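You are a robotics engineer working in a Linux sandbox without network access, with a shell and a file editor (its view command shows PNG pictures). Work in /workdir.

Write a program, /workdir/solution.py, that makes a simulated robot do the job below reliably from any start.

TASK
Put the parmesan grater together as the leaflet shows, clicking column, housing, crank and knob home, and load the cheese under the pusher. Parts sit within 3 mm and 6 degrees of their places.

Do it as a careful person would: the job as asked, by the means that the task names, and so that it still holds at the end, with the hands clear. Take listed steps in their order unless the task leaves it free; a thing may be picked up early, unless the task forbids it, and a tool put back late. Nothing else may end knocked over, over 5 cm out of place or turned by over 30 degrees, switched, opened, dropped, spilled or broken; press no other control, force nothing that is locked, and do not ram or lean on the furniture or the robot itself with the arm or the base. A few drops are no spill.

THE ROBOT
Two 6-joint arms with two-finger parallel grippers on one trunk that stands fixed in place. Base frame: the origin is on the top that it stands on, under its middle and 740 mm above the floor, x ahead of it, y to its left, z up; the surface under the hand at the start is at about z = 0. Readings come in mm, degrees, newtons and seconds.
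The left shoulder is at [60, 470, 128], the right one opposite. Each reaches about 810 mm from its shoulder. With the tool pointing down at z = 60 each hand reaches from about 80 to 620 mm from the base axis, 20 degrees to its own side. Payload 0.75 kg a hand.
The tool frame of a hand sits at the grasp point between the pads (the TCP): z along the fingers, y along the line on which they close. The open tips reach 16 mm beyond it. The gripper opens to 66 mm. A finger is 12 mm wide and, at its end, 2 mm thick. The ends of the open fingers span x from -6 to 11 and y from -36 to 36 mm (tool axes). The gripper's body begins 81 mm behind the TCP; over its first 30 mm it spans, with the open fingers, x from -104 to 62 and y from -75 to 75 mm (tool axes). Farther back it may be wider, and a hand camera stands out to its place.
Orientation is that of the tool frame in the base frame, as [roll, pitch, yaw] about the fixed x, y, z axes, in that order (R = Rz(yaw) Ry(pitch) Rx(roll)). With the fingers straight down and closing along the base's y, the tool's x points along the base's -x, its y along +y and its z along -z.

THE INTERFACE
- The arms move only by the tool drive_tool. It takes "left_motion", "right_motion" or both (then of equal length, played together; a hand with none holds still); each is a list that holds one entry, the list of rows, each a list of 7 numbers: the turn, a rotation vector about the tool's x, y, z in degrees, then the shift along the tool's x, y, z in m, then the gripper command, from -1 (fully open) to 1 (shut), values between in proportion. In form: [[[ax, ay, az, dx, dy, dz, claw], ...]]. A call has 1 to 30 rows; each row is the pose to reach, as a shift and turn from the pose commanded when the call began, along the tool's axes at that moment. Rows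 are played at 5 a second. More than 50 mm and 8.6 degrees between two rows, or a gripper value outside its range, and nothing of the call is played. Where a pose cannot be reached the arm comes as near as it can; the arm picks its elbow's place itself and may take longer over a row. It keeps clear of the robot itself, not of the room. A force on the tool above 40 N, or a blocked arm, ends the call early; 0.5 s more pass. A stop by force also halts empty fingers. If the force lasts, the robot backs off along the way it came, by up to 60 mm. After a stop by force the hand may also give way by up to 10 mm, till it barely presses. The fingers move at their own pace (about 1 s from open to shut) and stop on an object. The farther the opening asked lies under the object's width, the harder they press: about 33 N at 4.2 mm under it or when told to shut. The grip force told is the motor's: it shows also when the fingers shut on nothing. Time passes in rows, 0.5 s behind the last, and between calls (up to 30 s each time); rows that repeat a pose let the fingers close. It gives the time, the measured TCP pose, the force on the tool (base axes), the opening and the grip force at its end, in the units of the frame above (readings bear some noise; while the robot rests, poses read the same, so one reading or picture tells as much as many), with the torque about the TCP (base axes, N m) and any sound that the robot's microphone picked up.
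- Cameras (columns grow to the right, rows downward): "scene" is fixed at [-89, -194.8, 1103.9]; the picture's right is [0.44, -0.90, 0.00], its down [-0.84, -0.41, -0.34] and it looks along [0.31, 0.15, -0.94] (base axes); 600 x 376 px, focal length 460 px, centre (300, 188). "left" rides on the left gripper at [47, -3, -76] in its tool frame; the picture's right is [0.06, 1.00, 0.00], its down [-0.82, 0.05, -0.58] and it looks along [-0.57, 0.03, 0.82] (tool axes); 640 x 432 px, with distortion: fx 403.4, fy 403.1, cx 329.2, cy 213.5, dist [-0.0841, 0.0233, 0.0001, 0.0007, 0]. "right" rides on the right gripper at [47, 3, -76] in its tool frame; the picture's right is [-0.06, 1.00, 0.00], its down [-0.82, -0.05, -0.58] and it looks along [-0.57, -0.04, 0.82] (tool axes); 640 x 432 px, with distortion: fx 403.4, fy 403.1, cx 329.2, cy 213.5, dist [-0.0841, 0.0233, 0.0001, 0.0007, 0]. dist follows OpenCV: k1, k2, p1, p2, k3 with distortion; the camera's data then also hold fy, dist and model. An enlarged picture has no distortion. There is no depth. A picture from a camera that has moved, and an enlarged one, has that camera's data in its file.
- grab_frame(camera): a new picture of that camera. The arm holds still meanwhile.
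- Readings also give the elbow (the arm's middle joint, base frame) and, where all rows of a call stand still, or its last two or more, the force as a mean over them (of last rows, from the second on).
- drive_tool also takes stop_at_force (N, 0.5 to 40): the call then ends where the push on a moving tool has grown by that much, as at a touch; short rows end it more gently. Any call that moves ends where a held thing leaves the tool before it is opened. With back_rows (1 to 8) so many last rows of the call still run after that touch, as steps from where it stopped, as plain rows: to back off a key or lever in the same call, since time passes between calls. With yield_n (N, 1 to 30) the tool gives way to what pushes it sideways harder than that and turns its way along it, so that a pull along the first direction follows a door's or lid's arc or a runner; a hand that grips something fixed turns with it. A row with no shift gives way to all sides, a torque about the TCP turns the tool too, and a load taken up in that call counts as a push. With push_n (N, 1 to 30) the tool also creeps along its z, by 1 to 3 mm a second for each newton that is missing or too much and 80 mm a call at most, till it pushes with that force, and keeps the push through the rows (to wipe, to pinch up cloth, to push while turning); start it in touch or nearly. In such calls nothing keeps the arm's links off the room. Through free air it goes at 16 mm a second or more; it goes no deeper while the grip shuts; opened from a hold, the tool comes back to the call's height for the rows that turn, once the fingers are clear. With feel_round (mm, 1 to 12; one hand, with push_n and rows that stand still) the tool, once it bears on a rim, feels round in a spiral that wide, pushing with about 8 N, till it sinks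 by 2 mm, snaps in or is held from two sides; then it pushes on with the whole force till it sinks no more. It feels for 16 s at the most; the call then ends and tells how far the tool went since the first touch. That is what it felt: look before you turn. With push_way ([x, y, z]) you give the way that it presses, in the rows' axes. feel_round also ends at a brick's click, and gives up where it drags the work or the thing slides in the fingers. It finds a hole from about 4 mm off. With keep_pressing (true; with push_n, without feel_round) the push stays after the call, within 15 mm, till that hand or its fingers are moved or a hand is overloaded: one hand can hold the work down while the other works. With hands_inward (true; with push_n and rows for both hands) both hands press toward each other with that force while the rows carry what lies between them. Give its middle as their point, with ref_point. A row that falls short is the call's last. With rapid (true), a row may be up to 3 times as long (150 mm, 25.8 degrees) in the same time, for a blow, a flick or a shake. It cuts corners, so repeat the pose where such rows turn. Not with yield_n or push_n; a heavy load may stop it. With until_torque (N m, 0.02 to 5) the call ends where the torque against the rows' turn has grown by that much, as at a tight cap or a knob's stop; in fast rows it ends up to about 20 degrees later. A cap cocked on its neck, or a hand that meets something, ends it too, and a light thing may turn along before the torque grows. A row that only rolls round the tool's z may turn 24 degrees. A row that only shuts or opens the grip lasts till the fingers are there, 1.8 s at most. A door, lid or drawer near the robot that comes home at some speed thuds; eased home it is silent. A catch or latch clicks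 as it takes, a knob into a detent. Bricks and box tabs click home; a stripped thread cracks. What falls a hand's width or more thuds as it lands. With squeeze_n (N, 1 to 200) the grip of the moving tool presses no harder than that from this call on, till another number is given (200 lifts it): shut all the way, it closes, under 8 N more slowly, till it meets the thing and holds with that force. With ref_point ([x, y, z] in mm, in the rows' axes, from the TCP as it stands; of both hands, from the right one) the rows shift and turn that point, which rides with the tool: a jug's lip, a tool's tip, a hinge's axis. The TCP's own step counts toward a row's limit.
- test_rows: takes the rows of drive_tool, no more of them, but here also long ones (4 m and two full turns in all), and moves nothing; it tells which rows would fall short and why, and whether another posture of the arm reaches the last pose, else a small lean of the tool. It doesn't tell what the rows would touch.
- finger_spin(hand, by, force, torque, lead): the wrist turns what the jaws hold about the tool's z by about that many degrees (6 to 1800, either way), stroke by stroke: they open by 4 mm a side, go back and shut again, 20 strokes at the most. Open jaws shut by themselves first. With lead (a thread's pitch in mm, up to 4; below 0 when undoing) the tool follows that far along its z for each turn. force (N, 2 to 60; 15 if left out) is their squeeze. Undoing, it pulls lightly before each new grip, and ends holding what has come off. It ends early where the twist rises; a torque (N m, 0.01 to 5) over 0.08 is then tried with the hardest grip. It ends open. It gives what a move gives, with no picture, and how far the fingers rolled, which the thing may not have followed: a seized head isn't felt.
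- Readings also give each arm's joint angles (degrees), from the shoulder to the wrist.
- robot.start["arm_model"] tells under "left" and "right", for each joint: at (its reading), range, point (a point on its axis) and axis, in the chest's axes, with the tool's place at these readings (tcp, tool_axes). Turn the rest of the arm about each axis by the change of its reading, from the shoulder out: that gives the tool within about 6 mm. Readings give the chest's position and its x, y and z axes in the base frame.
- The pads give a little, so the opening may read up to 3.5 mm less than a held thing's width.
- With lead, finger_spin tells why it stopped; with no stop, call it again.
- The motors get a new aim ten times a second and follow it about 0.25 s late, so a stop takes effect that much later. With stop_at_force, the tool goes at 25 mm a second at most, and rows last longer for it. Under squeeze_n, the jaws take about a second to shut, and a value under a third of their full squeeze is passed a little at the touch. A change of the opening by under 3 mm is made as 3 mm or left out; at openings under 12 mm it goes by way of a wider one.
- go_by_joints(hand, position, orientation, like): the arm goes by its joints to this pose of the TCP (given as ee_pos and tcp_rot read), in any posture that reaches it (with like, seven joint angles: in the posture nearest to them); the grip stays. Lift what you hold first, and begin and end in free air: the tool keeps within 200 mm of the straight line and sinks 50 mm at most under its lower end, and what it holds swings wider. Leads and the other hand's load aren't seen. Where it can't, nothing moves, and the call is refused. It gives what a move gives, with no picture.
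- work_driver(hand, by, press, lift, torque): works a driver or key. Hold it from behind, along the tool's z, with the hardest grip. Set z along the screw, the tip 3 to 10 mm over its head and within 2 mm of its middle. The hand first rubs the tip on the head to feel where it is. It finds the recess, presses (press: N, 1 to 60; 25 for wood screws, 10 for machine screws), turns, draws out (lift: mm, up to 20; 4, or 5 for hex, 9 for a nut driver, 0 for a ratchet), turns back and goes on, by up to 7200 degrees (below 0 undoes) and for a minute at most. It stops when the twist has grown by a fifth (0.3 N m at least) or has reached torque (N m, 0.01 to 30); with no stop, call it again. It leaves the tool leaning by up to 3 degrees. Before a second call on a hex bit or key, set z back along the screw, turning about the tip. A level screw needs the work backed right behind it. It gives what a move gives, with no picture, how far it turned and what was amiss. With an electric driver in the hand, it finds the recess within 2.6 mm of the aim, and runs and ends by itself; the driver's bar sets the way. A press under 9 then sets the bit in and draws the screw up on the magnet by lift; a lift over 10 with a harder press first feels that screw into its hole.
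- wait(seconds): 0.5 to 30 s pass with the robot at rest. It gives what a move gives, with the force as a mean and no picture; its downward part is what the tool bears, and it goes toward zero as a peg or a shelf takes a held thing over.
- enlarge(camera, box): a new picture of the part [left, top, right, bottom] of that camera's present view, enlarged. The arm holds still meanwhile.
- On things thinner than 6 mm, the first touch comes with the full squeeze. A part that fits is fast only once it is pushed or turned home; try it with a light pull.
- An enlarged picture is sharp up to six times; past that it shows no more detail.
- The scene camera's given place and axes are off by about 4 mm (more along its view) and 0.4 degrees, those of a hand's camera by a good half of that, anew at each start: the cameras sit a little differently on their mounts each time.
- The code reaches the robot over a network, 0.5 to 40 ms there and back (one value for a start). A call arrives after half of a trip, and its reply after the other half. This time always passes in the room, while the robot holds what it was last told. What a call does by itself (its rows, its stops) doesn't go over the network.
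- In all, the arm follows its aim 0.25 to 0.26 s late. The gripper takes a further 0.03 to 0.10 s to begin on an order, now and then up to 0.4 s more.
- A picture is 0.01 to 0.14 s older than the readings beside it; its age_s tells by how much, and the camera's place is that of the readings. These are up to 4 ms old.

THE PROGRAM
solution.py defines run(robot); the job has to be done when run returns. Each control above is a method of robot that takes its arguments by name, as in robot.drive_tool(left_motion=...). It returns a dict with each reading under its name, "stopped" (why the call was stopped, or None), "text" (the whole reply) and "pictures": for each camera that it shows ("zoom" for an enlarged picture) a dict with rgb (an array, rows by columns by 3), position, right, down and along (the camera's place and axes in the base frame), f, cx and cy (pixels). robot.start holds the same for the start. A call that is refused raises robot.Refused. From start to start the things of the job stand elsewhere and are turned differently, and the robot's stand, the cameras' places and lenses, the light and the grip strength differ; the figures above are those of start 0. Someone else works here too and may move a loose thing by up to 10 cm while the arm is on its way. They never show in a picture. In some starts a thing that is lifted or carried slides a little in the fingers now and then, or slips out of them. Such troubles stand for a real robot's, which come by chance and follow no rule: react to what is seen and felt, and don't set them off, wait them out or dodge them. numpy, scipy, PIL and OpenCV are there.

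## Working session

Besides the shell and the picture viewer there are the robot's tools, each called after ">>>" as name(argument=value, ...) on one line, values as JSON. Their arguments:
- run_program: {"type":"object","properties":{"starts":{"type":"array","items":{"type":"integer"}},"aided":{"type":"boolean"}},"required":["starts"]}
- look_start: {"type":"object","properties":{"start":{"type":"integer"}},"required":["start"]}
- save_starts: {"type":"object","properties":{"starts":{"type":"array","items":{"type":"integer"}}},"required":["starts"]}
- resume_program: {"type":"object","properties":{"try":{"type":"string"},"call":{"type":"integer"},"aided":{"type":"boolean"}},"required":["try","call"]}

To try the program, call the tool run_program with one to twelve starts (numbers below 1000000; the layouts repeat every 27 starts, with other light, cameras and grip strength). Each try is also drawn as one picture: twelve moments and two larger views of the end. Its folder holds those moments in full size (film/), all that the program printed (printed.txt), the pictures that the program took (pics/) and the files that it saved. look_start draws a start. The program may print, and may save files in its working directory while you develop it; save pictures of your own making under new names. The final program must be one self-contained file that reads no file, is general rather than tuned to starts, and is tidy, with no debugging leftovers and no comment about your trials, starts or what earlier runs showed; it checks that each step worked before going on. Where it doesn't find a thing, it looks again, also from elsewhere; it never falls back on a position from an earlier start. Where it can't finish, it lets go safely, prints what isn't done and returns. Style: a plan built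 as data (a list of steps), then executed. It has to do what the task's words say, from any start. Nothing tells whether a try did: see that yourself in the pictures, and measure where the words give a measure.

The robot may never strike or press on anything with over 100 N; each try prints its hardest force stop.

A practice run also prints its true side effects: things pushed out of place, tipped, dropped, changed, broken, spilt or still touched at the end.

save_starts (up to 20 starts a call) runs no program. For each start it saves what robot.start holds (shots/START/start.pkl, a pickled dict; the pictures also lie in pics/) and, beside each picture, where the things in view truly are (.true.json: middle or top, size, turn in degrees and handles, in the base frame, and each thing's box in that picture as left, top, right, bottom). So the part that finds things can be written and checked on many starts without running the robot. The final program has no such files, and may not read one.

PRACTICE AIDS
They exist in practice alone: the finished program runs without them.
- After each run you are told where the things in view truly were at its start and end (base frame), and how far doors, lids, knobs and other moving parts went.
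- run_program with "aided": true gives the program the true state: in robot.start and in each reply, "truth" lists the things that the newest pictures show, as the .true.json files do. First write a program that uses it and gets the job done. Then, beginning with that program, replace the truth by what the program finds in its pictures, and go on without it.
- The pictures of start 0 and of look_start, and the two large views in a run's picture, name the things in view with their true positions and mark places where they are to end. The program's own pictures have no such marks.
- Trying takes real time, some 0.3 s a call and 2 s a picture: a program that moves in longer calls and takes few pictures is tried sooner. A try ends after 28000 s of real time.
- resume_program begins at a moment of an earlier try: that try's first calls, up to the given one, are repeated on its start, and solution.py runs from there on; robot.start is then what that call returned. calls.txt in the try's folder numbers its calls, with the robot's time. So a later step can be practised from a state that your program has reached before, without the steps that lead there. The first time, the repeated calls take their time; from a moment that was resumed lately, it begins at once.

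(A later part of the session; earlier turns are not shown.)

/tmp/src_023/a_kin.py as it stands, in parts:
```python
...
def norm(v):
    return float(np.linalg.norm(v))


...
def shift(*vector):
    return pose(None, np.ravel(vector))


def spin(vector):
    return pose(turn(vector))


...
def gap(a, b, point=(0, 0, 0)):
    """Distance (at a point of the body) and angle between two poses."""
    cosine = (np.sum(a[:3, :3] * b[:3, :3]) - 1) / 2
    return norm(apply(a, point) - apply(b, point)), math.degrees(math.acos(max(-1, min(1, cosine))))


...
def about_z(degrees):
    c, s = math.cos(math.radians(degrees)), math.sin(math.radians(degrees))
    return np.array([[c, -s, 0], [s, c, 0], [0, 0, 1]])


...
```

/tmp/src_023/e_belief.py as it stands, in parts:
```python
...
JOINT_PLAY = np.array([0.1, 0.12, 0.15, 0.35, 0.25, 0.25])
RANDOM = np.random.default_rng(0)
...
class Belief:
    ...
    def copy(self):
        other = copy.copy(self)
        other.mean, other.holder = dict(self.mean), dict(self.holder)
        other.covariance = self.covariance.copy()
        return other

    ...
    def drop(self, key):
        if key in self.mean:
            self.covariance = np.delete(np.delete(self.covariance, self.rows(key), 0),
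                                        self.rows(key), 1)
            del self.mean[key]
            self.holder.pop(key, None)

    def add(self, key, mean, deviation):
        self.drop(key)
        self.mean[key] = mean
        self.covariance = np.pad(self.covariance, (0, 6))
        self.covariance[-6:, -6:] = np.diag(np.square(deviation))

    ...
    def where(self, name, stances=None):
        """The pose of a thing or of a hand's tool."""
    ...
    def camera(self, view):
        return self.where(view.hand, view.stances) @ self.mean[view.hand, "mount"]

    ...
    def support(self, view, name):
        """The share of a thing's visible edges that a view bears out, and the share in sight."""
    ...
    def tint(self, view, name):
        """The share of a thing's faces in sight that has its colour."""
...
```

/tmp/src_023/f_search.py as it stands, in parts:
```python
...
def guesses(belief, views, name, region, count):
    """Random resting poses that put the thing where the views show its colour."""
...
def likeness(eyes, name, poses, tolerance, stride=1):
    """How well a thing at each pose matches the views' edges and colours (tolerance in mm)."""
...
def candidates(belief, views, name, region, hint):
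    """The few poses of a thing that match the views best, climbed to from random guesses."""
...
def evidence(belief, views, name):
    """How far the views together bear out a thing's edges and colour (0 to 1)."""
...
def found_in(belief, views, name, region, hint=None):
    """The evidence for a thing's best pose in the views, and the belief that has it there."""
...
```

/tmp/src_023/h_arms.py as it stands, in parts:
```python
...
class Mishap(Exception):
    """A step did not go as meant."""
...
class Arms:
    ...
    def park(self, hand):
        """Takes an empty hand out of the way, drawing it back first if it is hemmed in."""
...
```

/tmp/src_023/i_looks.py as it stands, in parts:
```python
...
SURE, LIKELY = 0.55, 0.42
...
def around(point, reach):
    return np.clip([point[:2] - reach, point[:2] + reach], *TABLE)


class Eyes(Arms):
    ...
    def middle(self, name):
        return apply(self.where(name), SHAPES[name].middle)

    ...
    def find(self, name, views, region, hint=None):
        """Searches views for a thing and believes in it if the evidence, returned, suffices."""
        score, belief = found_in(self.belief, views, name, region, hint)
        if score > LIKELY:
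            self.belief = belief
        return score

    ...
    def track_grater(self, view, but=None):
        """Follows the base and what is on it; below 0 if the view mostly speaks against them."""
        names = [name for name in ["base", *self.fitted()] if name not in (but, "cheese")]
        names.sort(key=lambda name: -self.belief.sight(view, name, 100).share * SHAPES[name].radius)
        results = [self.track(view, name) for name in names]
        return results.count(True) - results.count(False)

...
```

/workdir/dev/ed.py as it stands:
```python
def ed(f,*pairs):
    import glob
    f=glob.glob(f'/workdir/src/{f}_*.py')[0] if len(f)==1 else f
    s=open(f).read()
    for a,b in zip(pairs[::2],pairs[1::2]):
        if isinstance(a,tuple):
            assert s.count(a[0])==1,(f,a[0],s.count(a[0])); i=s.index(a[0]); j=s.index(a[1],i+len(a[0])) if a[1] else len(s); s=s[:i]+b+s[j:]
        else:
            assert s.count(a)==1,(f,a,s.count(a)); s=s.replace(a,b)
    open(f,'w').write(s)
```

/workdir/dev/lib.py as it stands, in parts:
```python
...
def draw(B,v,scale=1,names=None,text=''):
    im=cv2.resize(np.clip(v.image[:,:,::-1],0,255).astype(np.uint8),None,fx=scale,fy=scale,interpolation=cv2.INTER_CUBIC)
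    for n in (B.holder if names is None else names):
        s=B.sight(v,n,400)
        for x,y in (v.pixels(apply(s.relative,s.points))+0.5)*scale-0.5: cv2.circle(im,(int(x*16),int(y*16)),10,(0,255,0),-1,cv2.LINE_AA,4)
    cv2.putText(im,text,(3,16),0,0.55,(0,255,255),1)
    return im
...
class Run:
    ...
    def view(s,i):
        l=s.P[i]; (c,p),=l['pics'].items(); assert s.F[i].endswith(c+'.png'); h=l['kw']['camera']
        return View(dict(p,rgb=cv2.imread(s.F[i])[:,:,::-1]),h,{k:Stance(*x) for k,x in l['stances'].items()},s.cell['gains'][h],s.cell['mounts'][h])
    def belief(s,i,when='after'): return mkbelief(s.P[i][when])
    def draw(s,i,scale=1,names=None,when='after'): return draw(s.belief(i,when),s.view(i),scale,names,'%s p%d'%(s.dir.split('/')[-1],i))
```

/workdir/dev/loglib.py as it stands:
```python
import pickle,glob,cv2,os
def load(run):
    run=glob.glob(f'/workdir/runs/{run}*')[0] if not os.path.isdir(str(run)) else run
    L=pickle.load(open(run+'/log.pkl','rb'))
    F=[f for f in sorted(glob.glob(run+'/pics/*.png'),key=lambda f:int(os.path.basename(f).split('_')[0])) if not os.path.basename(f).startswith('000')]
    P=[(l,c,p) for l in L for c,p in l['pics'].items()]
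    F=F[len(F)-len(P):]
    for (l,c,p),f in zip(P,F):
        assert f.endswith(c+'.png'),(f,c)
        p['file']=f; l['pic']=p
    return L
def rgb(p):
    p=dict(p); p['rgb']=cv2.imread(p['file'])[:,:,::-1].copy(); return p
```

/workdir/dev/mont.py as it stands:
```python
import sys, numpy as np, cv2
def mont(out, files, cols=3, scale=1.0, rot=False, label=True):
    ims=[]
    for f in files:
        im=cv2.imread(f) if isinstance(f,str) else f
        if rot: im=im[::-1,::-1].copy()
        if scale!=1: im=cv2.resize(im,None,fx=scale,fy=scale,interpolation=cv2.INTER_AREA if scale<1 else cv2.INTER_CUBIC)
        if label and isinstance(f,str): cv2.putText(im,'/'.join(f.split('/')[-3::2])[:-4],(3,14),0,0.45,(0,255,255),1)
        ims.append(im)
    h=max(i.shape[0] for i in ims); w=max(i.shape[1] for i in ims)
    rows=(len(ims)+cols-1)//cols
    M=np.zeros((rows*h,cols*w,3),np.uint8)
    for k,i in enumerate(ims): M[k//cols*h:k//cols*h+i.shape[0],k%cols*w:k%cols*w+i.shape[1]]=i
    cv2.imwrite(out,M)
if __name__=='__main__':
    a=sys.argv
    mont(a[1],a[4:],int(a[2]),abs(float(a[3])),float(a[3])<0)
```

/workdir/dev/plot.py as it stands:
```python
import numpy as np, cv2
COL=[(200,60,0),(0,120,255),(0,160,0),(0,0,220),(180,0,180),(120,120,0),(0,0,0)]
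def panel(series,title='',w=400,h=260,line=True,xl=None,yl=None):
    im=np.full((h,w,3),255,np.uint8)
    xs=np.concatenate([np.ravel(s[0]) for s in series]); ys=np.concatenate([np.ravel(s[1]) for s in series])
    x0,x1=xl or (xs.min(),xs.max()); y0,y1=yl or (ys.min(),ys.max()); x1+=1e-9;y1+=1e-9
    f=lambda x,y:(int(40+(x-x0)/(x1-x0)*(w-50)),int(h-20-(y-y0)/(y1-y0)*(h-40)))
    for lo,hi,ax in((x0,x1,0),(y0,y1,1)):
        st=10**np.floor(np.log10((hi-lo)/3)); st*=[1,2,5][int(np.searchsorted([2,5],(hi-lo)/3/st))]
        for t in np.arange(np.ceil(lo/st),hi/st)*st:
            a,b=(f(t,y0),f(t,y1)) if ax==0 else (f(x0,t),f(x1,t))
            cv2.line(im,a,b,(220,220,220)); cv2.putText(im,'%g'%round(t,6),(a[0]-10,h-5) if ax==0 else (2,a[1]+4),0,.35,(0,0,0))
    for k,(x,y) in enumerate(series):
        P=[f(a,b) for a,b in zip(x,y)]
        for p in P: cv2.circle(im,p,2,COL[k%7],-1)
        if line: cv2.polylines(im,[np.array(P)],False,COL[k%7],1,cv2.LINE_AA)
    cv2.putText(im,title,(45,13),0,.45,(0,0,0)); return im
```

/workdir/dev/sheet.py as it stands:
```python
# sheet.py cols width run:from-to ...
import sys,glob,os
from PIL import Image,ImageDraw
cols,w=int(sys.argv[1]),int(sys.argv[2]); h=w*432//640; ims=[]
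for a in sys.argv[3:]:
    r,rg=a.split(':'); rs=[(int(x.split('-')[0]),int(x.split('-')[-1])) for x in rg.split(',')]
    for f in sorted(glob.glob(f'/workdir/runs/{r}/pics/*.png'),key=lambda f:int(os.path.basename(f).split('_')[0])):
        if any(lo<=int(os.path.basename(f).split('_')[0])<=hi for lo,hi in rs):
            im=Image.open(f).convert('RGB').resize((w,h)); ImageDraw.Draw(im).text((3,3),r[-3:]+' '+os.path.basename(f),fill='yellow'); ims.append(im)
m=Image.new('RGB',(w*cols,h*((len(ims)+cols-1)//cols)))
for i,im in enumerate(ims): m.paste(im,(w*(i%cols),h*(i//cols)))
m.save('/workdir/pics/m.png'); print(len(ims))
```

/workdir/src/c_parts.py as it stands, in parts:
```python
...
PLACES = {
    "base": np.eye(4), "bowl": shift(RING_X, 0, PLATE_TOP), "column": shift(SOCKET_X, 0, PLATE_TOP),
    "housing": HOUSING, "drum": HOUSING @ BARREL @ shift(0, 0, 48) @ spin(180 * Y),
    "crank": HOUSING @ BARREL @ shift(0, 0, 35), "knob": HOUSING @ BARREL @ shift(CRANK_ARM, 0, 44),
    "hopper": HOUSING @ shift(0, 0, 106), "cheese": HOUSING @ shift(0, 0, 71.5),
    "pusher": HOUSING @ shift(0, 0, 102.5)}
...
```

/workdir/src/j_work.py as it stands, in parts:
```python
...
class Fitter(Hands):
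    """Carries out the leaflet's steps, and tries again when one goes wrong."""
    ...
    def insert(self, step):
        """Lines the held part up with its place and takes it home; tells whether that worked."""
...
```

```bash
cd /workdir && sed -n 276,335p runs/024_start130/calls.txt | sed 's/ s drive_tool/d/; s/ s grab_frame/G/' | tr '\n' ';'
```

```text
276 434.1d;277 435.0d;278 436.4d;279 437.7d;280 439.0d;281 440.9d;282 440.9G;283 441.1 s enlarge;284 444.2d;285 447.4d;286 450.7d;287 450.7G;288 455.4d;289 455.4G;290 459.1d;291 459.1G;292 460.4d;293 460.4G;294 461.6d;295 462.6d;296 462.6G;297 464.0d;298 466.6d;299 467.9d;300 469.2d;301 470.7d;302 472.6d;303 473.4 s go_by_joints;304 475.9d;305 478.8d;306 478.8G;307 481.4d;308 484.3d;309 484.3G;310 488.8d;311 488.8G;312 495.5d;313 495.5G;314 501.1d;315 501.1G;316 509.7d;317 511.6d;318 511.6G;319 512.9d;320 513.0G;321 514.2d;322 514.2G;323 515.9d;324 517.8d;325 517.8G;326 521.2d;327 522.1d;328 523.0d;329 524.0d;330 524.9d;331 525.8d;332 526.7d;333 527.6d;334 528.9d;335 530.2d;
```

>>> resume_program(try="024_start130", call=305, aided=true)

```text
start 130: the program ran to its end; ended at 911 s after 194 calls; force stops 0; side effects: none; picture: runs/026_start130/film.png
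truly, at the start (base frame, mm): grater base middle [271.0, 95.0, 19.0], turned -87.0 degrees; cheese bowl middle [311.0, 315.0, 35.0], turned -99.0 degrees; grating drum middle [211.0, 345.0, 46.0], turned -75.0 degrees; grater hopper middle [365.0, -244.0, 28.0], turned -15.0 degrees; parmesan chunk middle [407.0, 415.0, 28.0], turned 32.0 degrees; cheese pusher middle [242.0, -109.0, 45.0], turned 66.0 degrees; grater column middle [185.0, -239.0, 53.0], turned -105.0 degrees; grater housing middle [433.0, -112.0, 71.0], turned 63.0 degrees; grater crank middle [173.0, -300.0, 23.0], turned 166.0 degrees; grater knob middle [319.0, -109.0, 29.0], turned -47.0 degrees; small parts board middle [303.0, 343.0, 13.0], turned -94.0 degrees; wide parts board middle [317.0, -197.0, 12.0], turned -89.0 degrees; leaflet middle [590.0, 73.0, 133.0], turned -89.0 degrees; roasting pan middle [550.0, 475.0, 12.0], turned -90.0 degrees
truly, at the end (base frame, mm): grater base middle [238.0, 22.0, 19.0], turned -42.0 degrees; cheese bowl middle [210.0, 54.0, 46.0], turned 117.0 degrees; grating drum middle [266.0, -3.0, 132.0], turned 47.0 degrees; grater hopper middle [365.0, -244.0, 28.0], turned -15.0 degrees; parmesan chunk middle [407.0, 415.0, 28.0], turned 32.0 degrees; cheese pusher middle [242.0, -109.0, 45.0], turned 66.0 degrees; grater column middle [269.0, -6.0, 59.0], turned 138.0 degrees; grater housing middle [269.0, -6.0, 143.0], turned -42.0 degrees; grater crank middle [181.0, -339.0, 11.0], turned 128.0 degrees; grater knob middle [319.0, -109.0, 29.0], turned -47.0 degrees; small parts board middle [303.0, 343.0, 13.0], turned -94.0 degrees; red napkin middle [297.0, -518.0, 20.0], its own corners [[263.0, -462.0, 1.0], [216.0, -531.0, 3.0], [271.0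, -599.0, 16.0], [409.0, -434.0, 24.0]], 24% lying open; wide parts board middle [317.0, -197.0, 12.0], turned -89.0 degrees; roasting pan middle [550.0, 475.0, 12.0], turned -90.0 degrees; orange t-shirt middle [282.0, 636.0, 32.0], its own corners (two of the hem, then the upper outer ends) [[361.0, 640.0, 1.0], [289.0, 632.0, 1.0], [233.0, 734.0, 1.0], [337.0, 559.0, 1.0]], the middle of its top edge [198.0, 659.0, 5.0], 20% lying open; table caddy middle [547.0, -513.0, 13.0], turned -90.0 degrees
survey: the base is not to be seen
survey: the base is not to be seen
survey: the base is not to be seen
survey: the base is not to be seen
survey: the base is not to be seen
survey: the base is not to be seen
survey: the base is not to be seen
survey: the base is not to be seen
survey: the base is not to be seen
bowl: the right camera finds no place to look from
bowl: the base has been lost from sight
bowl: the base has been lost from sight
bowl: the base has been lost from sight
bowl: the base has been lost from sight
bowl: the base has been lost from sight
bowl: the base has been lost from sight
bowl: the base has been lost from sight
bowl: the base has been lost from sight
Not done: bowl, column, housing, drum, crank, knob, hopper, cheese, pusher
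```

```bash
cd /workdir; head -20 runs/026_start130/trace.txt | cut -c1-200; ls runs/026_start130/pics | sort -n | head -8; rm -f pics/m.png; python dev/sheet.py 4 400 026_start130:0-7
```

```text
3 p0 483s find base 0.03 [0]
5 p1 486s find base 0.04 [1]
7 p2 489s find base 0.1 [2]
9 p3 491s find base 0.09 [3]
11 p4 494s find base 0.02 [4]
13 p5 497s find base 0.04 [5]
15 p6 502s find base 0.06 [6]
17 p7 505s find base 0.09 [7]
17 p7 505s MISHAP the base is not to be seen survey survey
20 p8 516s find base 0.15 [8]
22 p9 520s find base 0.05 [9]
24 p10 523s find base 0.05 [10]
26 p11 525s find base 0.22 [11]
28 p12 528s find base 0.23 [12]
30 p13 532s find base 0.07 [13]
32 p14 535s find base 0.03 [14]
34 p15 538s find base 0.05 [15]
34 p15 538s MISHAP the base is not to be seen survey survey
37 p16 549s find base 0.16 [16]
39 p17 552s find base 0.15 [17]
346_left.json
346_left.png
348_left.json
348_left.png
351_left.json
351_left.png
353_left.json
353_left.pngTraceback (most recent call last):
    fh = fp.fileno()
         ^^^^^^^^^
AttributeError: '_idat' object has no attribute 'fileno'

During handling of the above exception, another exception occurred:

Traceback (most recent call last):
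  File "/workdir/dev/sheet.py", line 12, in <module>
    m.save('/workdir/pics/m.png'); print(len(ims))
    ~~~~~~^^^^^^^^^^^^^^^^^^^^^^^
ValueError: cannot write empty image
```

View /workdir/runs/026_start130/film.png

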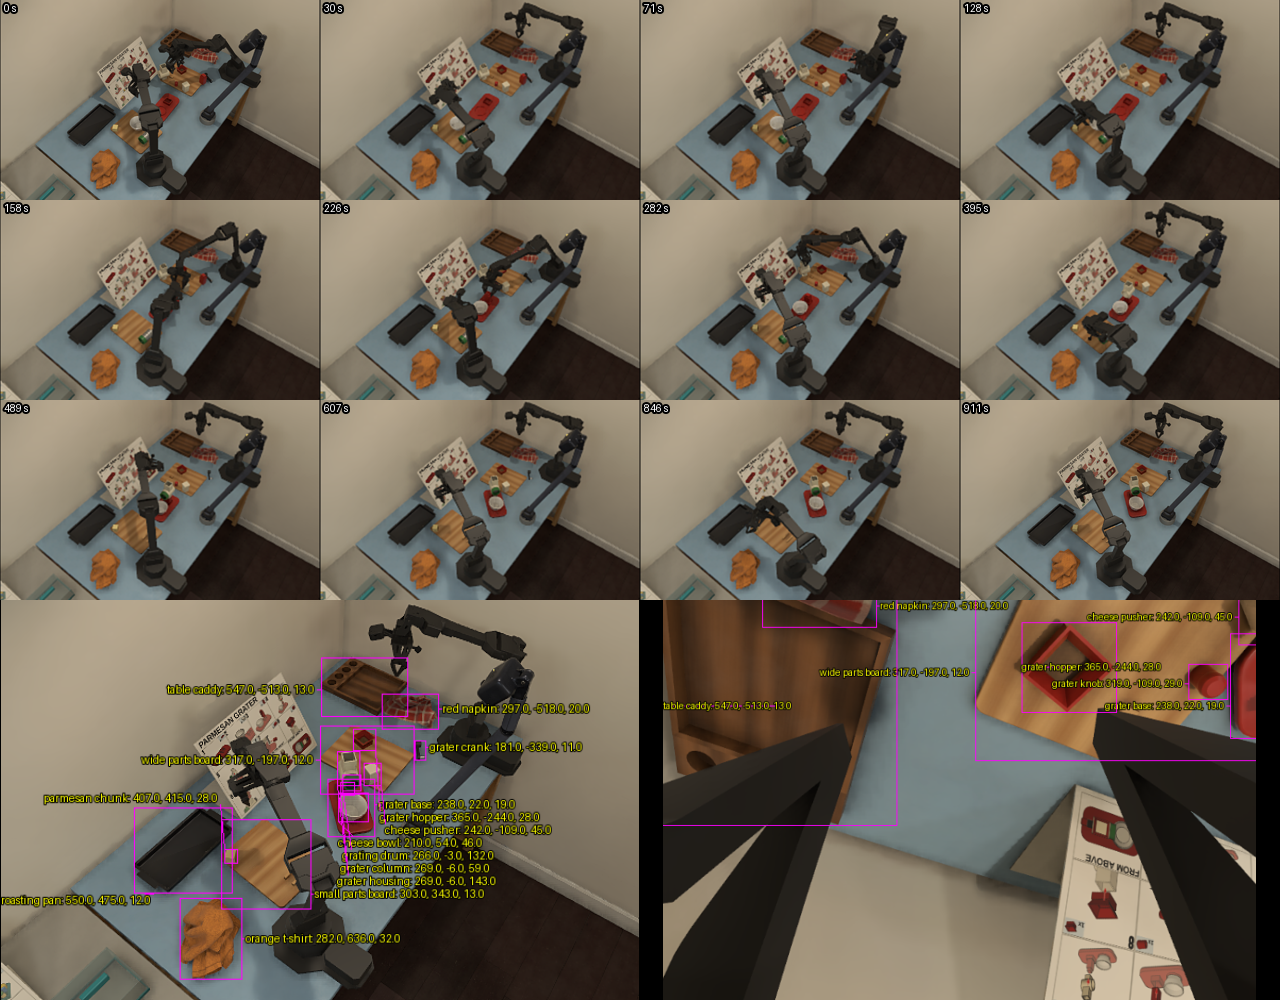

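```bash
cd /workdir && cat dev/refind.py; sed -n 60,175p src/f_search.py
```

```text
from lib import *
import re
n=sys.argv[1]
for r in sorted(sum((glob.glob('/workdir/runs/'+g) for g in sys.argv[2:]),[])):
    if not os.path.exists(r+'/log.pkl'): continue
    R=Run(r); tr=open(r+'/trace.txt').read(); out=[]
    for k,(s,l) in enumerate(re.findall(r'find %s ([\d.]+) \[([\d, ]+)\]'%n,tr)):
        ps=eval(l+',')
        if k>0 and float(s)>.55: continue
        B=R.belief(ps[-1]); V=[R.view(p) for p in ps]; V=[v for v in V if all(x.play in B.mean for x in v.stances.values())]
        if not V: continue
        T={}
        for e in R.log:
            for t in e['r'].get('truth',[]): T[TRUE.get(t['name'])]=t
            if e is R.P[ps[-1]]: break
        reg=np.clip(PATCHES[V[-1].hand]+[[-40],[40]],*TABLE) if len(ps)>4 or n not in B.holder else around(apply(B.where(n),SHAPES[n].middle),60)
        sc,b=found_in(B,V,n,reg)
        out.append('%d: %s>%.2f %s'%(len(V),s,sc,round(norm(apply(b.where(n),SHAPES[n].middle)-T[n]['centre'])) if sc and n in T else ''))
    print(n,r[-2:],' | '.join(out),flush=True)

def likeness(eyes, name, poses, tolerance, stride=1):
    """How well a thing at each pose matches the views' edges and colours (tolerance in mm)."""
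    shape = SHAPES[name]
    total, count = np.zeros(len(poses)), np.full(len(poses), 40.0 / stride)
    middles = poses[:, :3, :3] @ np.float32(shape.middle) + poses[:, :3, 3]
    templates = shape.templates[..., ::stride]
    for view, camera in eyes:
        seen = apply(inverse(camera), middles)
        half = np.array(view.free.shape[::-1]) / 2
        outside = (np.abs(view.pixels(seen) - half) - half).max(1) * seen[:, 2] / view.f
        i = np.flatnonzero((seen[:, 2] > 40) & (outside < 0.6 * shape.radius))
        if len(i):
            toward = np.einsum("nj,njk->nk", np.float32(camera[:3, 3]) - middles[i],
                               poses[i, :3, :3])
            nearest = (toward @ Shape.DIRECTIONS.T).argmax(1)
            points, across, inner, outer = np.moveaxis(templates[nearest], 1, 0)
            relative = np.float32(inverse(camera)) @ poses[i]
            free, paint = view.free.ravel(), view.colour(COLOURS[name]).ravel()
            on, inner, outer = (view.spots(relative, group) for group in
                                (points, inner[..., ::2], outer[..., ::2]))
            match = view.edge_match(relative, on, across,
                                    tolerance * view.f / np.median(seen[i, 2]))
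            total[i] += ((match * free[on]).sum(1)
                         - 0.012 * ((100 - paint[inner]) * free[inner]).sum(1)
                         - 0.004 * (paint[outer] * free[outer]).sum(1))
            count[i] += free[on].sum(1)
    sunk = -(poses[:, 2, :3] @ shape.corners.T).min(1) - poses[:, 2, 3]
    return total / count - 0.2 * ramp(sunk, 4, 16) * (name not in LANDMARKS)


def distinct(poses, scores, middle, apart, most):
    """Indices of the best poses that differ from each other in place or by 25 degrees."""
    order = np.argsort(-scores)[:40 * most]
    places, turns = poses[order, :3, :3] @ middle + poses[order, :3, 3], poses[order, :3, :3]
    left, chosen = np.ones(len(order), bool), []
    while left.any() and len(chosen) < most:
        i = left.argmax()
        chosen.append(order[i])
        left &= ((np.linalg.norm(places - places[i], axis=1) > apart)
                 | (turns.reshape(-1, 9) @ turns[i].ravel() < 2.81))
    return chosen


def candidates(belief, views, name, region, hint):
    """The few poses of a thing that match the views best, climbed to from random guesses."""
    shape, eyes = SHAPES[name], [(view, belief.camera(view)) for view in views]
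    poses = guesses(belief, views, name, region, 6000 if name in LANDMARKS else 30000)
    if hint is not None:
        steps = RANDOM.normal(size=(3000, 6)) * spread(12, 25) * RANDOM.uniform(size=(3000, 1))
        poses = np.vstack([poses, np.float32(hint) @ small_moves(steps, shape.middle)])
    if not len(poses):
        return []
    coarse = float(np.clip(shape.radius / 9, 3.5, 12))
    freedom = spread([1, 1, 0.2], [0.2, 0.2, 1]) if name in LANDMARKS else np.ones(6)
    flips = small_moves(np.array([spread(0, way) for way in (
        0 * Z, 90 * Z, 180 * Z, -90 * Z, 180 * X, 180 * Y)]), shape.middle)
    scores = np.concatenate([likeness(eyes, name, batch, coarse, stride=2)
                             for batch in np.array_split(poses, 1 + len(poses) // 3000)])
    for tolerance, most in zip(np.geomspace(coarse, 1.5, 6), (200, 80, 30, 4, 12, 6)):
        poses = poses[distinct(poses, scores, shape.middle, 2 * coarse, most)]
        if most == 4:
            poses = (poses[:, None] @ flips[:4 if name in LANDMARKS else 6]).reshape(-1, 4, 4)
        for size in (1.0, 0.6, 0.35):
            steps = RANDOM.normal(size=(len(poses), 14 if most > 50 else 40, 6))
            steps *= size * tolerance * spread(0.8, 75 / shape.radius) * freedom
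            steps[:, 0] = 0
            tries = (np.repeat(poses, steps.shape[1], 0)
                     @ small_moves(steps.reshape(-1, 6), shape.middle))
            scores = likeness(eyes, name, tries, tolerance).reshape(len(poses), -1)
            poses = tries[scores.argmax(1) + steps.shape[1] * np.arange(len(poses))]
            scores = scores.max(1)
    return [pose(Rotation.from_matrix(poses[i, :3, :3]).as_matrix(), poses[i, :3, 3])
            for i in np.argsort(-scores) if scores[i] > 0.7 * scores.max()]


def evidence(belief, views, name):
    """How far the views together bear out a thing's edges and colour (0 to 1)."""
    total, weight = 0.0, 0.3
    for view in views:
        support, share = belief.support(view, name)
        if share:
            total += share * support * ramp(belief.tint(view, name), 0.1, 0.6)
            weight += share
    return total / weight


def levelled(where):
    return frame(Z, where[:3, 1], [*where[:2, 3], 0])


def between_its_ends(belief, views, where):
    """The leaflet's pose, slid along its lower edge to where it covers the table."""
    runs, scores = np.arange(-330, 331, 3), 0
    points = apply(where, [(run, -95.3 + 0.574 * up, 0.82 * up)
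                           for up in (10, 20, 30) for run in runs])
    for view in views:
        camera = belief.camera(view)
        cells = view.cells(*apply(inverse(camera), points).T)
        hidden = belief.hidden(camera[:3, 3], points, view.stances, "leaflet")
        free = view.free.ravel()[cells] & ~hidden
        scores += free * (0.5 * view.colour("pale").ravel()[cells] - 20
                          - view.colour("table").ravel()[cells])
    cover = np.convolve(np.tanh(scores / 100).reshape(3, -1).sum(0), np.ones(141), "valid")
    return where @ shift(runs[70 + cover.argmax()], 0, 0)


def followed(belief, views, name, where, deviation):
    """The belief with a thing put at a pose and then tracked through the views."""
    belief = belief.copy()
    belief.put(name, where, deviation)
    for view in sorted(views, key=lambda view: -belief.sight(view, name).share):
        belief = tracked_in(belief, view, name)[1]
    return belief
```

```bash
cd /workdir && cat src/e_belief.py
```

```text
# ----------------------------------------------------------------------------------------------
# Belief: the arms' errors and the things' poses under one covariance, fitted to edges in pictures
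# ----------------------------------------------------------------------------------------------
def spread(millimetres, degrees):
    return np.concatenate([np.broadcast_to(millimetres, 3), np.broadcast_to(degrees, 3)]) * 1.0


JOINT_OFFSETS = np.array([1.0, 1.2, 1.5, 2.5, 2.5, 2.5])
JOINT_PLAY = np.array([0.1, 0.12, 0.15, 0.35, 0.25, 0.25])
RANDOM = np.random.default_rng(0)
# What a view shows of a thing: edge points and normals in the thing's frame, the thing's pose in
# the camera's frame, pixels to a millimetre, and the share of its edges that is in sight.
Sight = namedtuple("Sight", "points across relative scale share")


def play_kept(q, earlier):
    """How much of the joints' play is still the same after moving from the earlier angles."""
    return math.exp(-norm(q - earlier) / 40)


def pixel_motion(view, sight):
    """Pixels and normals of a sight, and each pixel's normal motion as the thing moves."""
    points = apply(sight.relative, sight.points)
    normals = unit((sight.across @ sight.relative[:3, :3].T)[:, :2])
    depth = -np.sum(normals * points[:, :2], 1) / points[:, 2]
    motion = view.f / points[:, 2:] * np.column_stack([normals, depth]) @ sight.relative[:3, :3]
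    return (view.pixels(points), normals,
            np.hstack([motion, np.radians(np.cross(sight.points, motion))]))


def small_moves(steps, centre):
    """Poses for rows of shift and turn, the turn being about a centre."""
    result = np.tile(np.eye(4, dtype=np.float32), (len(steps), 1, 1))
    result[:, :3, :3] = Rotation.from_rotvec(steps[:, 3:], degrees=True).as_matrix()
    result[:, :3, 3] = steps[:, :3] + centre - result[:, :3, :3] @ centre
    return result


class Belief:
    """Each entry is a pose or six joint angles. A thing's pose is relative to its holder."""

    def __init__(self, mounts):
        self.mean, self.holder, self.covariance = {}, {}, np.zeros((0, 0))
        for hand, mount in mounts.items():
            self.add((hand, "stand"), shift(shoulder(hand)), spread(3, 0.4))
            self.add((hand, "offsets"), np.zeros(6), JOINT_OFFSETS)
            self.add((hand, "mount"), mount, spread(2, 0.3))

    def copy(self):
        other = copy.copy(self)
        other.mean, other.holder = dict(self.mean), dict(self.holder)
        other.covariance = self.covariance.copy()
        return other

    def rows(self, key):
        first = 6 * list(self.mean).index(key)
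        return slice(first, first + 6)

    def drop(self, key):
        if key in self.mean:
            self.covariance = np.delete(np.delete(self.covariance, self.rows(key), 0),
                                        self.rows(key), 1)
            del self.mean[key]
            self.holder.pop(key, None)

    def add(self, key, mean, deviation):
        self.drop(key)
        self.mean[key] = mean
        self.covariance = np.pad(self.covariance, (0, 6))
        self.covariance[-6:, -6:] = np.diag(np.square(deviation))

    def put(self, name, where, deviation, holder=None, about=None):
        self.add(name, where, np.zeros(6))
        self.holder[name] = holder
        self.doubt(name, deviation, about)

    def doubt(self, name, deviation, about=None):
        """Allows for a thing's having moved, about its middle or about a frame on it."""
        root = adjoint(shift(SHAPES[name].middle) if about is None else about) * deviation
        self.covariance[self.rows(name), self.rows(name)] += root @ root.T

    def add_play(self, key, earlier, kept):
        self.add(key, kept * self.mean[earlier], np.zeros(6))
        self.covariance[-6:] = kept * self.covariance[self.rows(earlier)]
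        self.covariance[:, -6:] = kept * self.covariance[:, self.rows(earlier)]
        self.covariance[-6:, -6:] += np.diag(JOINT_PLAY ** 2 * (1 - kept ** 2))

    def stand(self, hand):
        return self.mean[hand, "stand"] @ shift(-shoulder(hand))

    def where(self, name, stances=None):
        """The pose of a thing or of a hand's tool."""
        if name in SIDE:
            q, _, play = stances[name]
            q = q + self.mean[name, "offsets"] + self.mean[play]
            return self.stand(name) @ tool_pose(name, q)
        holder = self.holder[name]
        return self.where(holder, stances) @ self.mean[name] if holder else self.mean[name]

    def camera(self, view):
        return self.where(view.hand, view.stances) @ self.mean[view.hand, "mount"]

    def motion(self, name, stances):
        """How a thing or a tool moves in the room with each entry of the belief."""
        result = np.zeros((6, len(self.covariance)))
        if name in SIDE:
            q, _, play = stances[name]
            q = q + self.mean[name, "offsets"]
            joints = adjoint(shift(tool_pose(name, q)[:3, 3])) @ jacobian(name, q)
            result[:, self.rows((name, "offsets"))] = result[:, self.rows(play)] = joints
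            result[:, self.rows((name, "stand"))] = adjoint(self.mean[name, "stand"])
        elif name:
            result = self.motion(self.holder[name], stances)
            result[:, self.rows(name)] = adjoint(self.where(name, stances))
        return result

    def seen_motion(self, view, name):
        """The same for a thing against a camera, in the thing's frame."""
        result = self.motion(name, view.stances) - self.motion(view.hand, view.stances)
        result[:, self.rows((view.hand, "mount"))] = -adjoint(self.camera(view))
        return adjoint(inverse(self.where(name, view.stances))) @ result

    def hidden(self, eye, points, stances, but=None):
        """Which points the grippers and the known things hide from the eye."""
        hidden = np.zeros(len(points), bool)
        shapes = {hand: gripper_shape(round(stances[hand].opening)) for hand in SIDE}
        shapes.update({name: SHAPES[name] for name in self.holder if name != but})
        for name, shape in shapes.items():
            if "board" not in name:
                into = inverse(self.where(name, stances))
                hidden |= shape.hides(apply(into, eye), apply(into, points), 0.5)
        return hidden

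    def sight(self, view, name, most=320):
        camera, where = self.camera(view), self.where(name, view.stances)
        relative = inverse(camera) @ where
        points, across, _ = SHAPES[name].edges(inverse(relative)[:3, 3], most)
        seen = apply(relative, points)
        pixels = view.pixels(seen)
        keep = (seen[:, 2] > 25) & np.all((pixels > 4) & (pixels + 5 < view.free.shape[::-1]), 1)
        keep[keep] = ~self.hidden(camera[:3, 3], apply(where, points[keep]), view.stances, name)
        scale = view.f / np.median(seen[keep, 2]) if keep.any() else 1.0
        return Sight(points[keep], across[keep], relative, scale, keep.sum() / max(len(keep), 1))

    def set_from(self, prior, change):
        for i, (key, mean) in enumerate(prior.items()):
            step = change[6 * i:6 * i + 6]
            if mean.ndim == 1:
                self.mean[key] = mean + step
            else:
                centre = SHAPES[key].middle if key in SHAPES else np.zeros(3)
                moved = centre + step[:3] + np.cross(np.radians(step[3:]), centre)
                self.mean[key] = mean @ pose(turn(step[3:]), moved) @ shift(-centre)

    def seek(self, view, name):
        """The change of the belief that best lays a thing on a picture, found by sampling."""
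        sight, middle = self.sight(view, name, 200), SHAPES[name].middle
        centred = adjoint(shift(-middle)) @ self.seen_motion(view, name)
        covariance = centred @ self.covariance @ centred.T + 1e-6 * np.eye(6)
        root = np.linalg.cholesky(covariance)
        motion = pixel_motion(view, sight)[2] @ adjoint(shift(middle)) @ root
        effects, axes = np.linalg.eigh(motion.T @ motion / len(motion))
        effects, root = np.sqrt(np.maximum(effects, 1e-9)), root @ axes
        finest = math.sqrt(sight.scale)
        if effects.max() < 0.7 * finest:
            return np.zeros(len(self.covariance))
        points, across = np.float32(sight.points.T), np.float32(sight.across.T)
        draws = RANDOM.normal(size=(3000, 6)) * np.linspace(0, 1.8, 3000)[:, None] ** 0.7
        for tolerance, kept in zip(np.geomspace(max(min(effects.max() / 2.5, 9 * finest), finest),
                                                finest, 8), (60, 40, 30, 20, 12, 8, 4, 1)):
            poses = np.float32(sight.relative) @ small_moves(draws @ root.T, middle)
            match = view.edge_match(poses, view.spots(poses, points), across, tolerance)
            score = match.sum(1) / (match.shape[1] + 15) - 0.003 * np.sum(draws ** 2, 1)
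            best = draws[np.argsort(-score)[:kept]]
            steps = RANDOM.normal(size=(800, 6)) * np.minimum(0.6, 0.6 * tolerance / effects)
            draws = np.vstack([best, best[np.arange(800) % kept] + steps])
        return self.covariance @ centred.T @ np.linalg.solve(covariance, root @ best[0])

    def fit(self, pairs, change=None, widths=(2.0, 1.0)):
        """An iterated Kalman update from the edges of (view, thing) pairs."""
        prior, size = dict(self.mean), len(self.covariance)
        change = np.zeros(size) if change is None else change
        posterior = self.covariance
        for width in widths:
            self.set_from(prior, change)
            terms = []
            for view, name in pairs:
                sight = self.sight(view, name)
                if len(sight.points) > 8:
                    pixels, normals, motion = pixel_motion(view, sight)
                    grain, moves = math.sqrt(max(sight.scale, 1)), self.seen_motion(view, name)
                    offsets, weights = view.edges_near(pixels, normals, 2.5 * width * grain + 1)
                    offsets = offsets + (motion @ moves @ change)[:, None]
                    worth = min(1.0, 40 * math.sqrt(sight.share) / len(pixels))
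                    terms.append((moves, motion / grain, offsets / grain, weights, worth))
            for sigma in width * np.array([1.0, 0.85, 0.7, 0.6, 0.55]):
                information, pull = np.zeros((size, size)), np.zeros(size)
                for moves, motion, offsets, weights, worth in terms:
                    errors = offsets - (motion @ (moves @ change))[:, None]
                    odds = weights * np.exp(-0.5 * (errors / sigma) ** 2)
                    odds *= worth / sigma ** 2 / (odds.sum(1, keepdims=True) + 0.15)
                    information += moves.T @ (motion.T * odds.sum(1) @ motion) @ moves
                    pull += moves.T @ (motion.T @ np.sum(odds * offsets, 1))
                posterior = np.linalg.solve(np.eye(size) + self.covariance @ information,
                                            self.covariance)
                change = posterior @ pull
        self.set_from(prior, change)
        self.covariance = (posterior + posterior.T) / 2

    def support(self, view, name):
        """The share of a thing's visible edges that a view bears out, and the share in sight."""
        sight = self.sight(view, name)
        if len(sight.points) < 12:
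            return 0.0, 0.0
        grain = math.sqrt(max(sight.scale, 1))
        offsets, weights = view.edges_near(*pixel_motion(view, sight)[:2], 2 * grain + 1)
        found = ramp(weights, 0.05, 0.3) * ramp(np.abs(offsets) / grain, 1.5, 0.6)
        return float(found.max(1).mean()), sight.share

    def tint(self, view, name):
        """The share of a thing's faces in sight that has its colour."""
        camera, where = self.camera(view), self.where(name, view.stances)
        points = apply(where, SHAPES[name].face_points(apply(inverse(where), camera[:3, 3])))
        points = points[~self.hidden(camera[:3, 3], points, view.stances, name)]
        cells = view.cells(*apply(inverse(camera), points).T)
        cells = cells[view.free.ravel()[cells] > 0]
        return (view.colour(COLOURS[name]).ravel()[cells].sum() / 100 + 2.4) / (len(cells) + 3)
```

```bash
cd /workdir && sed -n 175,215p src/f_search.py; cat > /tmp/o3.py <<'E'
import pickle,glob,numpy as np,collections
cnt=collections.Counter(); n=0
for f in sorted(glob.glob('/workdir/runs/*/log.pkl')):
    try: L=pickle.load(open(f,'rb'))
    except Exception: continue
    if len(L)<150: continue
    n+=1; last=None; out=[]
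    for l in L:
        for t in l.get('r',{}).get('truth',[]):
            if t['name']=='grater base':
                c=np.array(t['centre'])
                if last is not None and np.linalg.norm(c-last)>5: out.append((l['n'],(c-last).round().tolist(),l.get('stack','')[-50:]))
                last=c
    P=[l for l in L if l.get('pics')]
    cg=[i for i,l in enumerate(P) if 'check_grater' in l.get('stack','')]
    if out or (cg and f>'/workdir/runs/018'): print(f.split('/')[-2],out[:3],cg[:6])
print(n)
E
timeout 300 python /tmp/o3.py | cut -c1-260
```

```text
def found_in(belief, views, name, region, hint=None):
    """The evidence for a thing's best pose in the views, and the belief that has it there."""
    belief = belief.copy()
    belief.drop(name)
    trials = [] if hint is None else [followed(belief, views, name, hint, spread(4, 4))]
    for where in candidates(belief, views, name, region, hint):
        if name in LANDMARKS:
            trial = followed(belief, views, name, levelled(where),
                             spread([20, 20, 0.1], [0.03, 0.03, 5]))
            if name == "leaflet":
                where, trial = between_its_ends(trial, views, trial.where(name)), belief.copy()
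                trial.put(name, where, spread([5, 5, 0.5], [0.5, 0.03, 2]))
                trial.fit([(view, name) for view in views], widths=(6, 4, 2, 1))
        else:
            trial = belief.copy()
            trial.put(name, where, spread(15, 10))
            trial.fit([(view, name) for view in views])
        trials.append(trial)
    return max(((evidence(trial, views, name), trial) for trial in trials
                if apply(trial.where(name), SHAPES[name].corners)[:, 2].min() > -6),
               key=lambda item: item[0], default=(0.0, belief))


def tracked_in(belief, view, name, least=0.45):
    """Whether a view shows a thing about where it is believed (None: out of sight), and the
    belief that has learnt from it."""
    sight = belief.sight(view, name, 200)
    if sight.share < (0.15 if name in LANDMARKS else 0.08) or len(sight.points) < 10:
        return None, belief
    trial = belief.copy()
    trial.fit([(view, name)], trial.seek(view, name))
    colour = max(ramp(trial.tint(view, name), 0.1, 0.6), 0.65 if belief.holder[name] else 0)
    if trial.support(view, name)[0] * colour < least:
        return False, belief
    return True, trial


def peg_vote(belief, view):
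    """How much of the wide board's peg a view shows where it is believed to be."""
    sight = belief.sight(view, "wide board", 2000)
018_start37 [] [78]
018_start38 [] [142, 153, 164, 175, 176, 187]
019_start31 [] [59, 66, 79, 114, 198]
019_start43 [] [153, 161, 169]
019_start47 [] [79]
019_start51 [] [25, 64, 84, 154, 174]
019_start54 [] [25, 138]
020_start57 [] [84, 85]
020_start59 [] [93]
020_start61 [] [124]
020_start62 [] [118]
020_start77 [] [143, 144, 168, 169, 170, 171]
021_start55 [] [79, 145]
021_start63 [] [86, 117, 118, 119]
021_start68 [] [125, 142]
026_start130 [(16, [-33.0, -73.0, 0.0], 'st>survey>scan>look>go_to_view>travel>follow>drive')] []
50
```

```bash
cd /workdir && cat > /tmp/o4.py <<'E'
import sys; sys.path.insert(0,'/workdir/dev')
from lib import *
for run,ps in (('020_start77',[168,169,170]),('021_start63',[117,118,119]),('020_start77',[143,144]),('020_start57',[84,85]),('021_start55',[79]),('021_start55',[145]),('021_start68',[125]),('020_start61',[124]),('020_start62',[118]),('020_start59',[93])):
    R=Run(run); B=R.belief(ps[-1]); V=[R.view(p) for p in ps]; V=[v for v in V if all(x.play in B.mean for x in v.stances.values())]
    T=B.where('base'); rid=[n for n,h in B.holder.items() if h=='base']; out=[]
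    for keep in (0,1):
        b=B.copy()
        if not keep:
            for n in rid: b.drop(n)
        s,b=found_in(b,V,'base',around(T[:3,3]+[50,50,0],180)); out.append((round(s,2),np.round(gap(b.where('base'),T),1) if s else None))
    print(run,len(V),len(rid),'true ev',[round(evidence(B,[v],'base'),2) for v in V],out,flush=True)
E
timeout 500 python /tmp/o4.py
```

```text
020_start77 3 0 true ev [0.16, 0.17, 0.19] [(0.07, array([ 49.9, 168.5])), (0.06, array([ 12.2, 144.7]))]
021_start63 3 4 true ev [0.21, 0.35, 0.41] [(0.12, array([ 95.6, 178.4])), (0.14, array([ 96.5, 178.5]))]
020_start77 2 7 true ev [0.26, 0.35] [(0.1, array([ 81.7, 171.8])), (0.42, array([0.3, 0. ]))]
020_start57 2 4 true ev [0.34, 0.42] [(0.03, array([236.2,  17.5])), (0.01, array([245.3,   3.6]))]
021_start55 1 4 true ev [0.42] [(0.03, array([117.2,  72. ])), (0.2, array([77.5, 90. ]))]
021_start55 1 7 true ev [0.4] [(0.13, array([ 96.6, 171.2])), (0.04, array([151.3, 179.6]))]
021_start68 1 7 true ev [0.45] [(0.04, array([ 94.4, 123.1])), (0.06, array([ 96.8, 144. ]))]
020_start61 1 6 true ev [0.4] [(0.09, array([2.7, 1.4])), (0.03, array([ 92.2, 144.4]))]
020_start62 1 6 true ev [0.42] [(0.0, array([264.7,  58.8])), (0.06, array([ 98.4, 130.5]))]
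020_start59 1 5 true ev [0.38] [(0.15, array([ 96.5, 177.4])), (0.1, array([ 98.3, 177.8]))]
```

```bash
cd /workdir && cat > /tmp/e.py <<'E'
import sys; sys.path.insert(0,'/workdir/dev')
from ed import ed
ed('f','''    yaws = Rotation.from_euler("z", RANDOM''','''    if name in belief.holder.values():
        slack += 35  # what it carries hides its middle
    yaws = Rotation.from_euler("z", RANDOM''',
'''    poses = guesses(belief, views, name, region, 6000''','''    riders = [other for other, holder in belief.holder.items() if holder == name]

    def match(poses, *options):
        return likeness(eyes, name, poses, *options) + sum(
            likeness(eyes, rider, poses @ np.float32(belief.mean[rider]), *options)
            for rider in riders) / 2

    poses = guesses(belief, views, name, region, 6000''',
'''np.concatenate([likeness(eyes, name, batch, coarse, stride=2)''','''np.concatenate([match(batch, coarse, 2)''',
'''scores = likeness(eyes, name, tries, tolerance).reshape''','''scores = match(tries, tolerance).reshape''')
ed('i',('''            if evidence(self.belief, [view], "base") > 0.35:''','''        self.views = []
        self.park("left")'''),'''            if self.track_grater(view) > 0:
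                break
        else:
            if self.find("base", self.views, around(self.middle("base"), 180),
                         self.where("base")) <= LIKELY:
                raise Mishap("the base is not to be seen")
''')
E
python /tmp/e.py; cat > /tmp/o4.py <<'E'
import sys; sys.path.insert(0,'/workdir/dev')
from lib import *
rng=np.random.default_rng(1)
for run,ps in (('020_start77',[168,169,170]),('021_start63',[117,118,119]),('020_start77',[143,144]),('020_start57',[84,85]),('021_start55',[79]),('021_start55',[145]),('021_start68',[125,142]),('020_start61',[124]),('020_start62',[118]),('020_start59',[93]),('019_start31',[59,66]),('019_start43',[153,161,169]),('019_start51',[25])):
    R=Run(run); B=R.belief(ps[0],'before'); V=[R.view(p) for p in ps]
    for v in V:
        for x in v.stances.values():
            if x.play not in B.mean: B.add(x.play,np.zeros(6),JOINT_PLAY)
    T=B.where('base'); rid=[n for n,h in B.holder.items() if h=='base']; out=[]
    w=Fitter.__new__(Fitter); w.belief=B.copy(); tr=[w.track_grater(v) for v in V]; fa=[]
    for d in (8,20,60):
        w.belief=B.copy(); w.belief.mean['base']=T@shift(d*about_z(rng.uniform(0,360))@X)@spin(rng.normal()*d/4*Z); fa.append([w.track_grater(v) for v in V])
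    t=time.time(); s,b=found_in(w.belief,V,'base',around(w.belief.where('base')[:3,3],180),w.belief.where('base'))
    print(run,len(V),len(rid),'true',tr,'moved',fa,round(s,2),np.round(gap(b.where('base'),T),1) if s else None,round(time.time()-t),flush=True)
E
timeout 550 python /tmp/o4.py
```

```text
020_start77 3 7 true [-3, -2, -3] moved [[-3, -3, -5], [-6, -3, -5], [-5, -5, -2]] 0.02 [60.   6.7] 3
021_start63 3 4 true [5, 5, 3] moved [[3, 5, 3], [-1, -3, -1], [-5, -5, -5]] 0.47 [6.7 0.3] 1
020_start77 2 7 true [-1, -3] moved [[-2, -3], [-2, -4], [-4, -4]] 0.08 [240.8  86.6] 1
020_start57 2 4 true [5, 5] moved [[3, 5], [-5, -5], [-5, -5]] 0.5 [2.6 0.5] 1
021_start55 1 4 true [3] moved [[-3], [-5], [-4]] 0.0 [282.5  74.7] 0
021_start55 1 7 true [5] moved [[1], [-4], [-3]] 0.01 [60.   9.9] 1
021_start68 2 7 true [5, 3] moved [[-1, 3], [-6, -5], [-6, -2]] 0.01 [59.8 10.2] 1
020_start61 1 6 true [3] moved [[-3], [-5], [-5]] 0.01 [60.   7.6] 1
020_start62 1 6 true [5] moved [[1], [-5], [-5]] 0.0 [60.   7.5] 1
020_start59 1 5 true [5] moved [[5], [-5], [-6]] 0.39 [3.5 0.1] 1
019_start31 2 2 true [3, 3] moved [[3, 1], [-3, -3], [-3, -3]] 0.54 [4.  0.1] 1
019_start43 3 8 true [4, 3, 5] moved [[2, 1, 5], [-5, -1, -3], [-6, -6, -5]] 0.03 [60.   4.5] 2
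019_start51 1 0 true [1] moved [[1], [-1], [-1]] 0.57 [0.7 0.1] 0
```

```bash
cd /workdir && rm -f pics/m.png; cat > /tmp/o5.py <<'E'
import sys; sys.path.insert(0,'/workdir/dev')
from lib import *
ims=[]
for run,p in (('020_start77',168),('020_start77',143),('021_start55',79),('019_start43',153)):
    R=Run(run); B=R.belief(p,'before'); v=R.view(p); T=B.where('base')
    print(run,[(n,np.round([*B.support(v,n),B.tint(v,n)],2).tolist()) for n in PLACES if n=='base' or B.holder.get(n)=='base'])
    ims.append(draw(B,v))
    b=B.copy(); b.drop('base'); reg=around(T[:3,3],180); g=guesses(b,[v],'base',reg,6000); eyes=[(v,b.camera(v))]
    print(len(g),sum(gap(x,T)[0]<15 and gap(x,T)[1]<10 for x in g),[(n,likeness(eyes,n,np.float32([B.where(n)]),12).round(2),likeness(eyes,n,np.float32([B.where(n)]),1.5).round(2)) for n in PLACES if n=='base' or B.holder.get(n)=='base'])
    print([np.round(gap(c,T)) for c in candidates(b,[v],'base',reg,None)])
cv2.imwrite('pics/m.png',np.vstack([np.hstack(ims[:2]),np.hstack(ims[2:])]))
E
timeout 550 python /tmp/o5.py | sed 's/array//g; s/, dtype=float32//g'
```

```text
020_start77 [('base', [0.64, 0.21, 0.89]), ('bowl', [0.14, 0.8, 0.67]), ('column', [0.0, 0.0, 0.8]), ('housing', [0.17, 0.29, 0.51]), ('drum', [0.13, 0.61, 0.31]), ('crank', [0.0, 0.0, 0.8]), ('knob', [0.0, 0.0, 0.8]), ('hopper', [0.14, 0.3, 0.14])]
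6000 9 [('base', ([0.09]), ([-0.02])), ('bowl', ([0.15]), ([0.02])), ('column', ([0.04]), ([-0.05])), ('housing', ([0.05]), ([-0.02])), ('drum', ([0.]), ([-0.07])), ('crank', ([-0.02]), ([-0.03])), ('knob', ([0.]), ([0.])), ('hopper', ([-0.12]), ([-0.18]))]
[([270., 165.])]
020_start77 [('base', [0.06, 0.26, 0.96]), ('bowl', [0.14, 0.76, 0.53]), ('column', [0.36, 0.08, 0.98]), ('housing', [0.0, 0.0, 0.8]), ('drum', [0.17, 0.42, 0.58]), ('crank', [0.0, 0.0, 0.8]), ('knob', [0.0, 0.0, 0.8]), ('hopper', [0.0, 0.0, 0.8])]
6000 3 [('base', ([0.04]), ([-0.09])), ('bowl', ([0.07]), ([-0.02])), ('column', ([0.01]), ([-0.06])), ('housing', ([0.02]), ([-0.05])), ('drum', ([0.07]), ([-0.01])), ('crank', ([0.]), ([0.])), ('knob', ([0.]), ([0.])), ('hopper', ([0.]), ([0.]))]
[([207.,  10.])]
021_start55 [('base', [0.56, 0.36, 0.91]), ('bowl', [0.55, 0.98, 1.0]), ('column', [0.25, 0.12, 0.48]), ('housing', [0.74, 0.34, 0.98]), ('drum', [0.67, 0.62, 0.99])]
6000 3 [('base', ([-0.04]), ([-0.18])), ('bowl', ([0.33]), ([0.25])), ('column', ([-0.21]), ([-0.32])), ('housing', ([0.2]), ([0.18])), ('drum', ([0.24]), ([0.2]))]
[([209.,  64.])]
019_start43 [('base', [0.7, 0.36, 0.85]), ('bowl', [0.61, 0.98, 0.99]), ('column', [0.62, 0.08, 0.48]), ('housing', [0.73, 0.33, 0.97]), ('drum', [0.76, 0.63, 0.99]), ('crank', [0.0, 0.0, 0.8]), ('knob', [0.0, 0.0, 0.8]), ('hopper', [0.0, 0.0, 0.8]), ('cheese', [0.0, 0.0, 0.8])]
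6000 4 [('base', ([-0.06]), ([-0.18])), ('bowl', ([0.31]), ([0.22])), ('column', ([-0.2]), ([-0.28])), ('housing', ([0.06]), ([0.02])), ('drum', ([0.26]), ([0.23])), ('crank', ([-0.01]), ([-0.07])), ('knob', ([-0.02]), ([-0.15])), ('hopper', ([0.04]), ([0.02])), ('cheese', ([0.05]), ([-0.03]))]
[([169.,  65.]), ([182.,  66.])]
```

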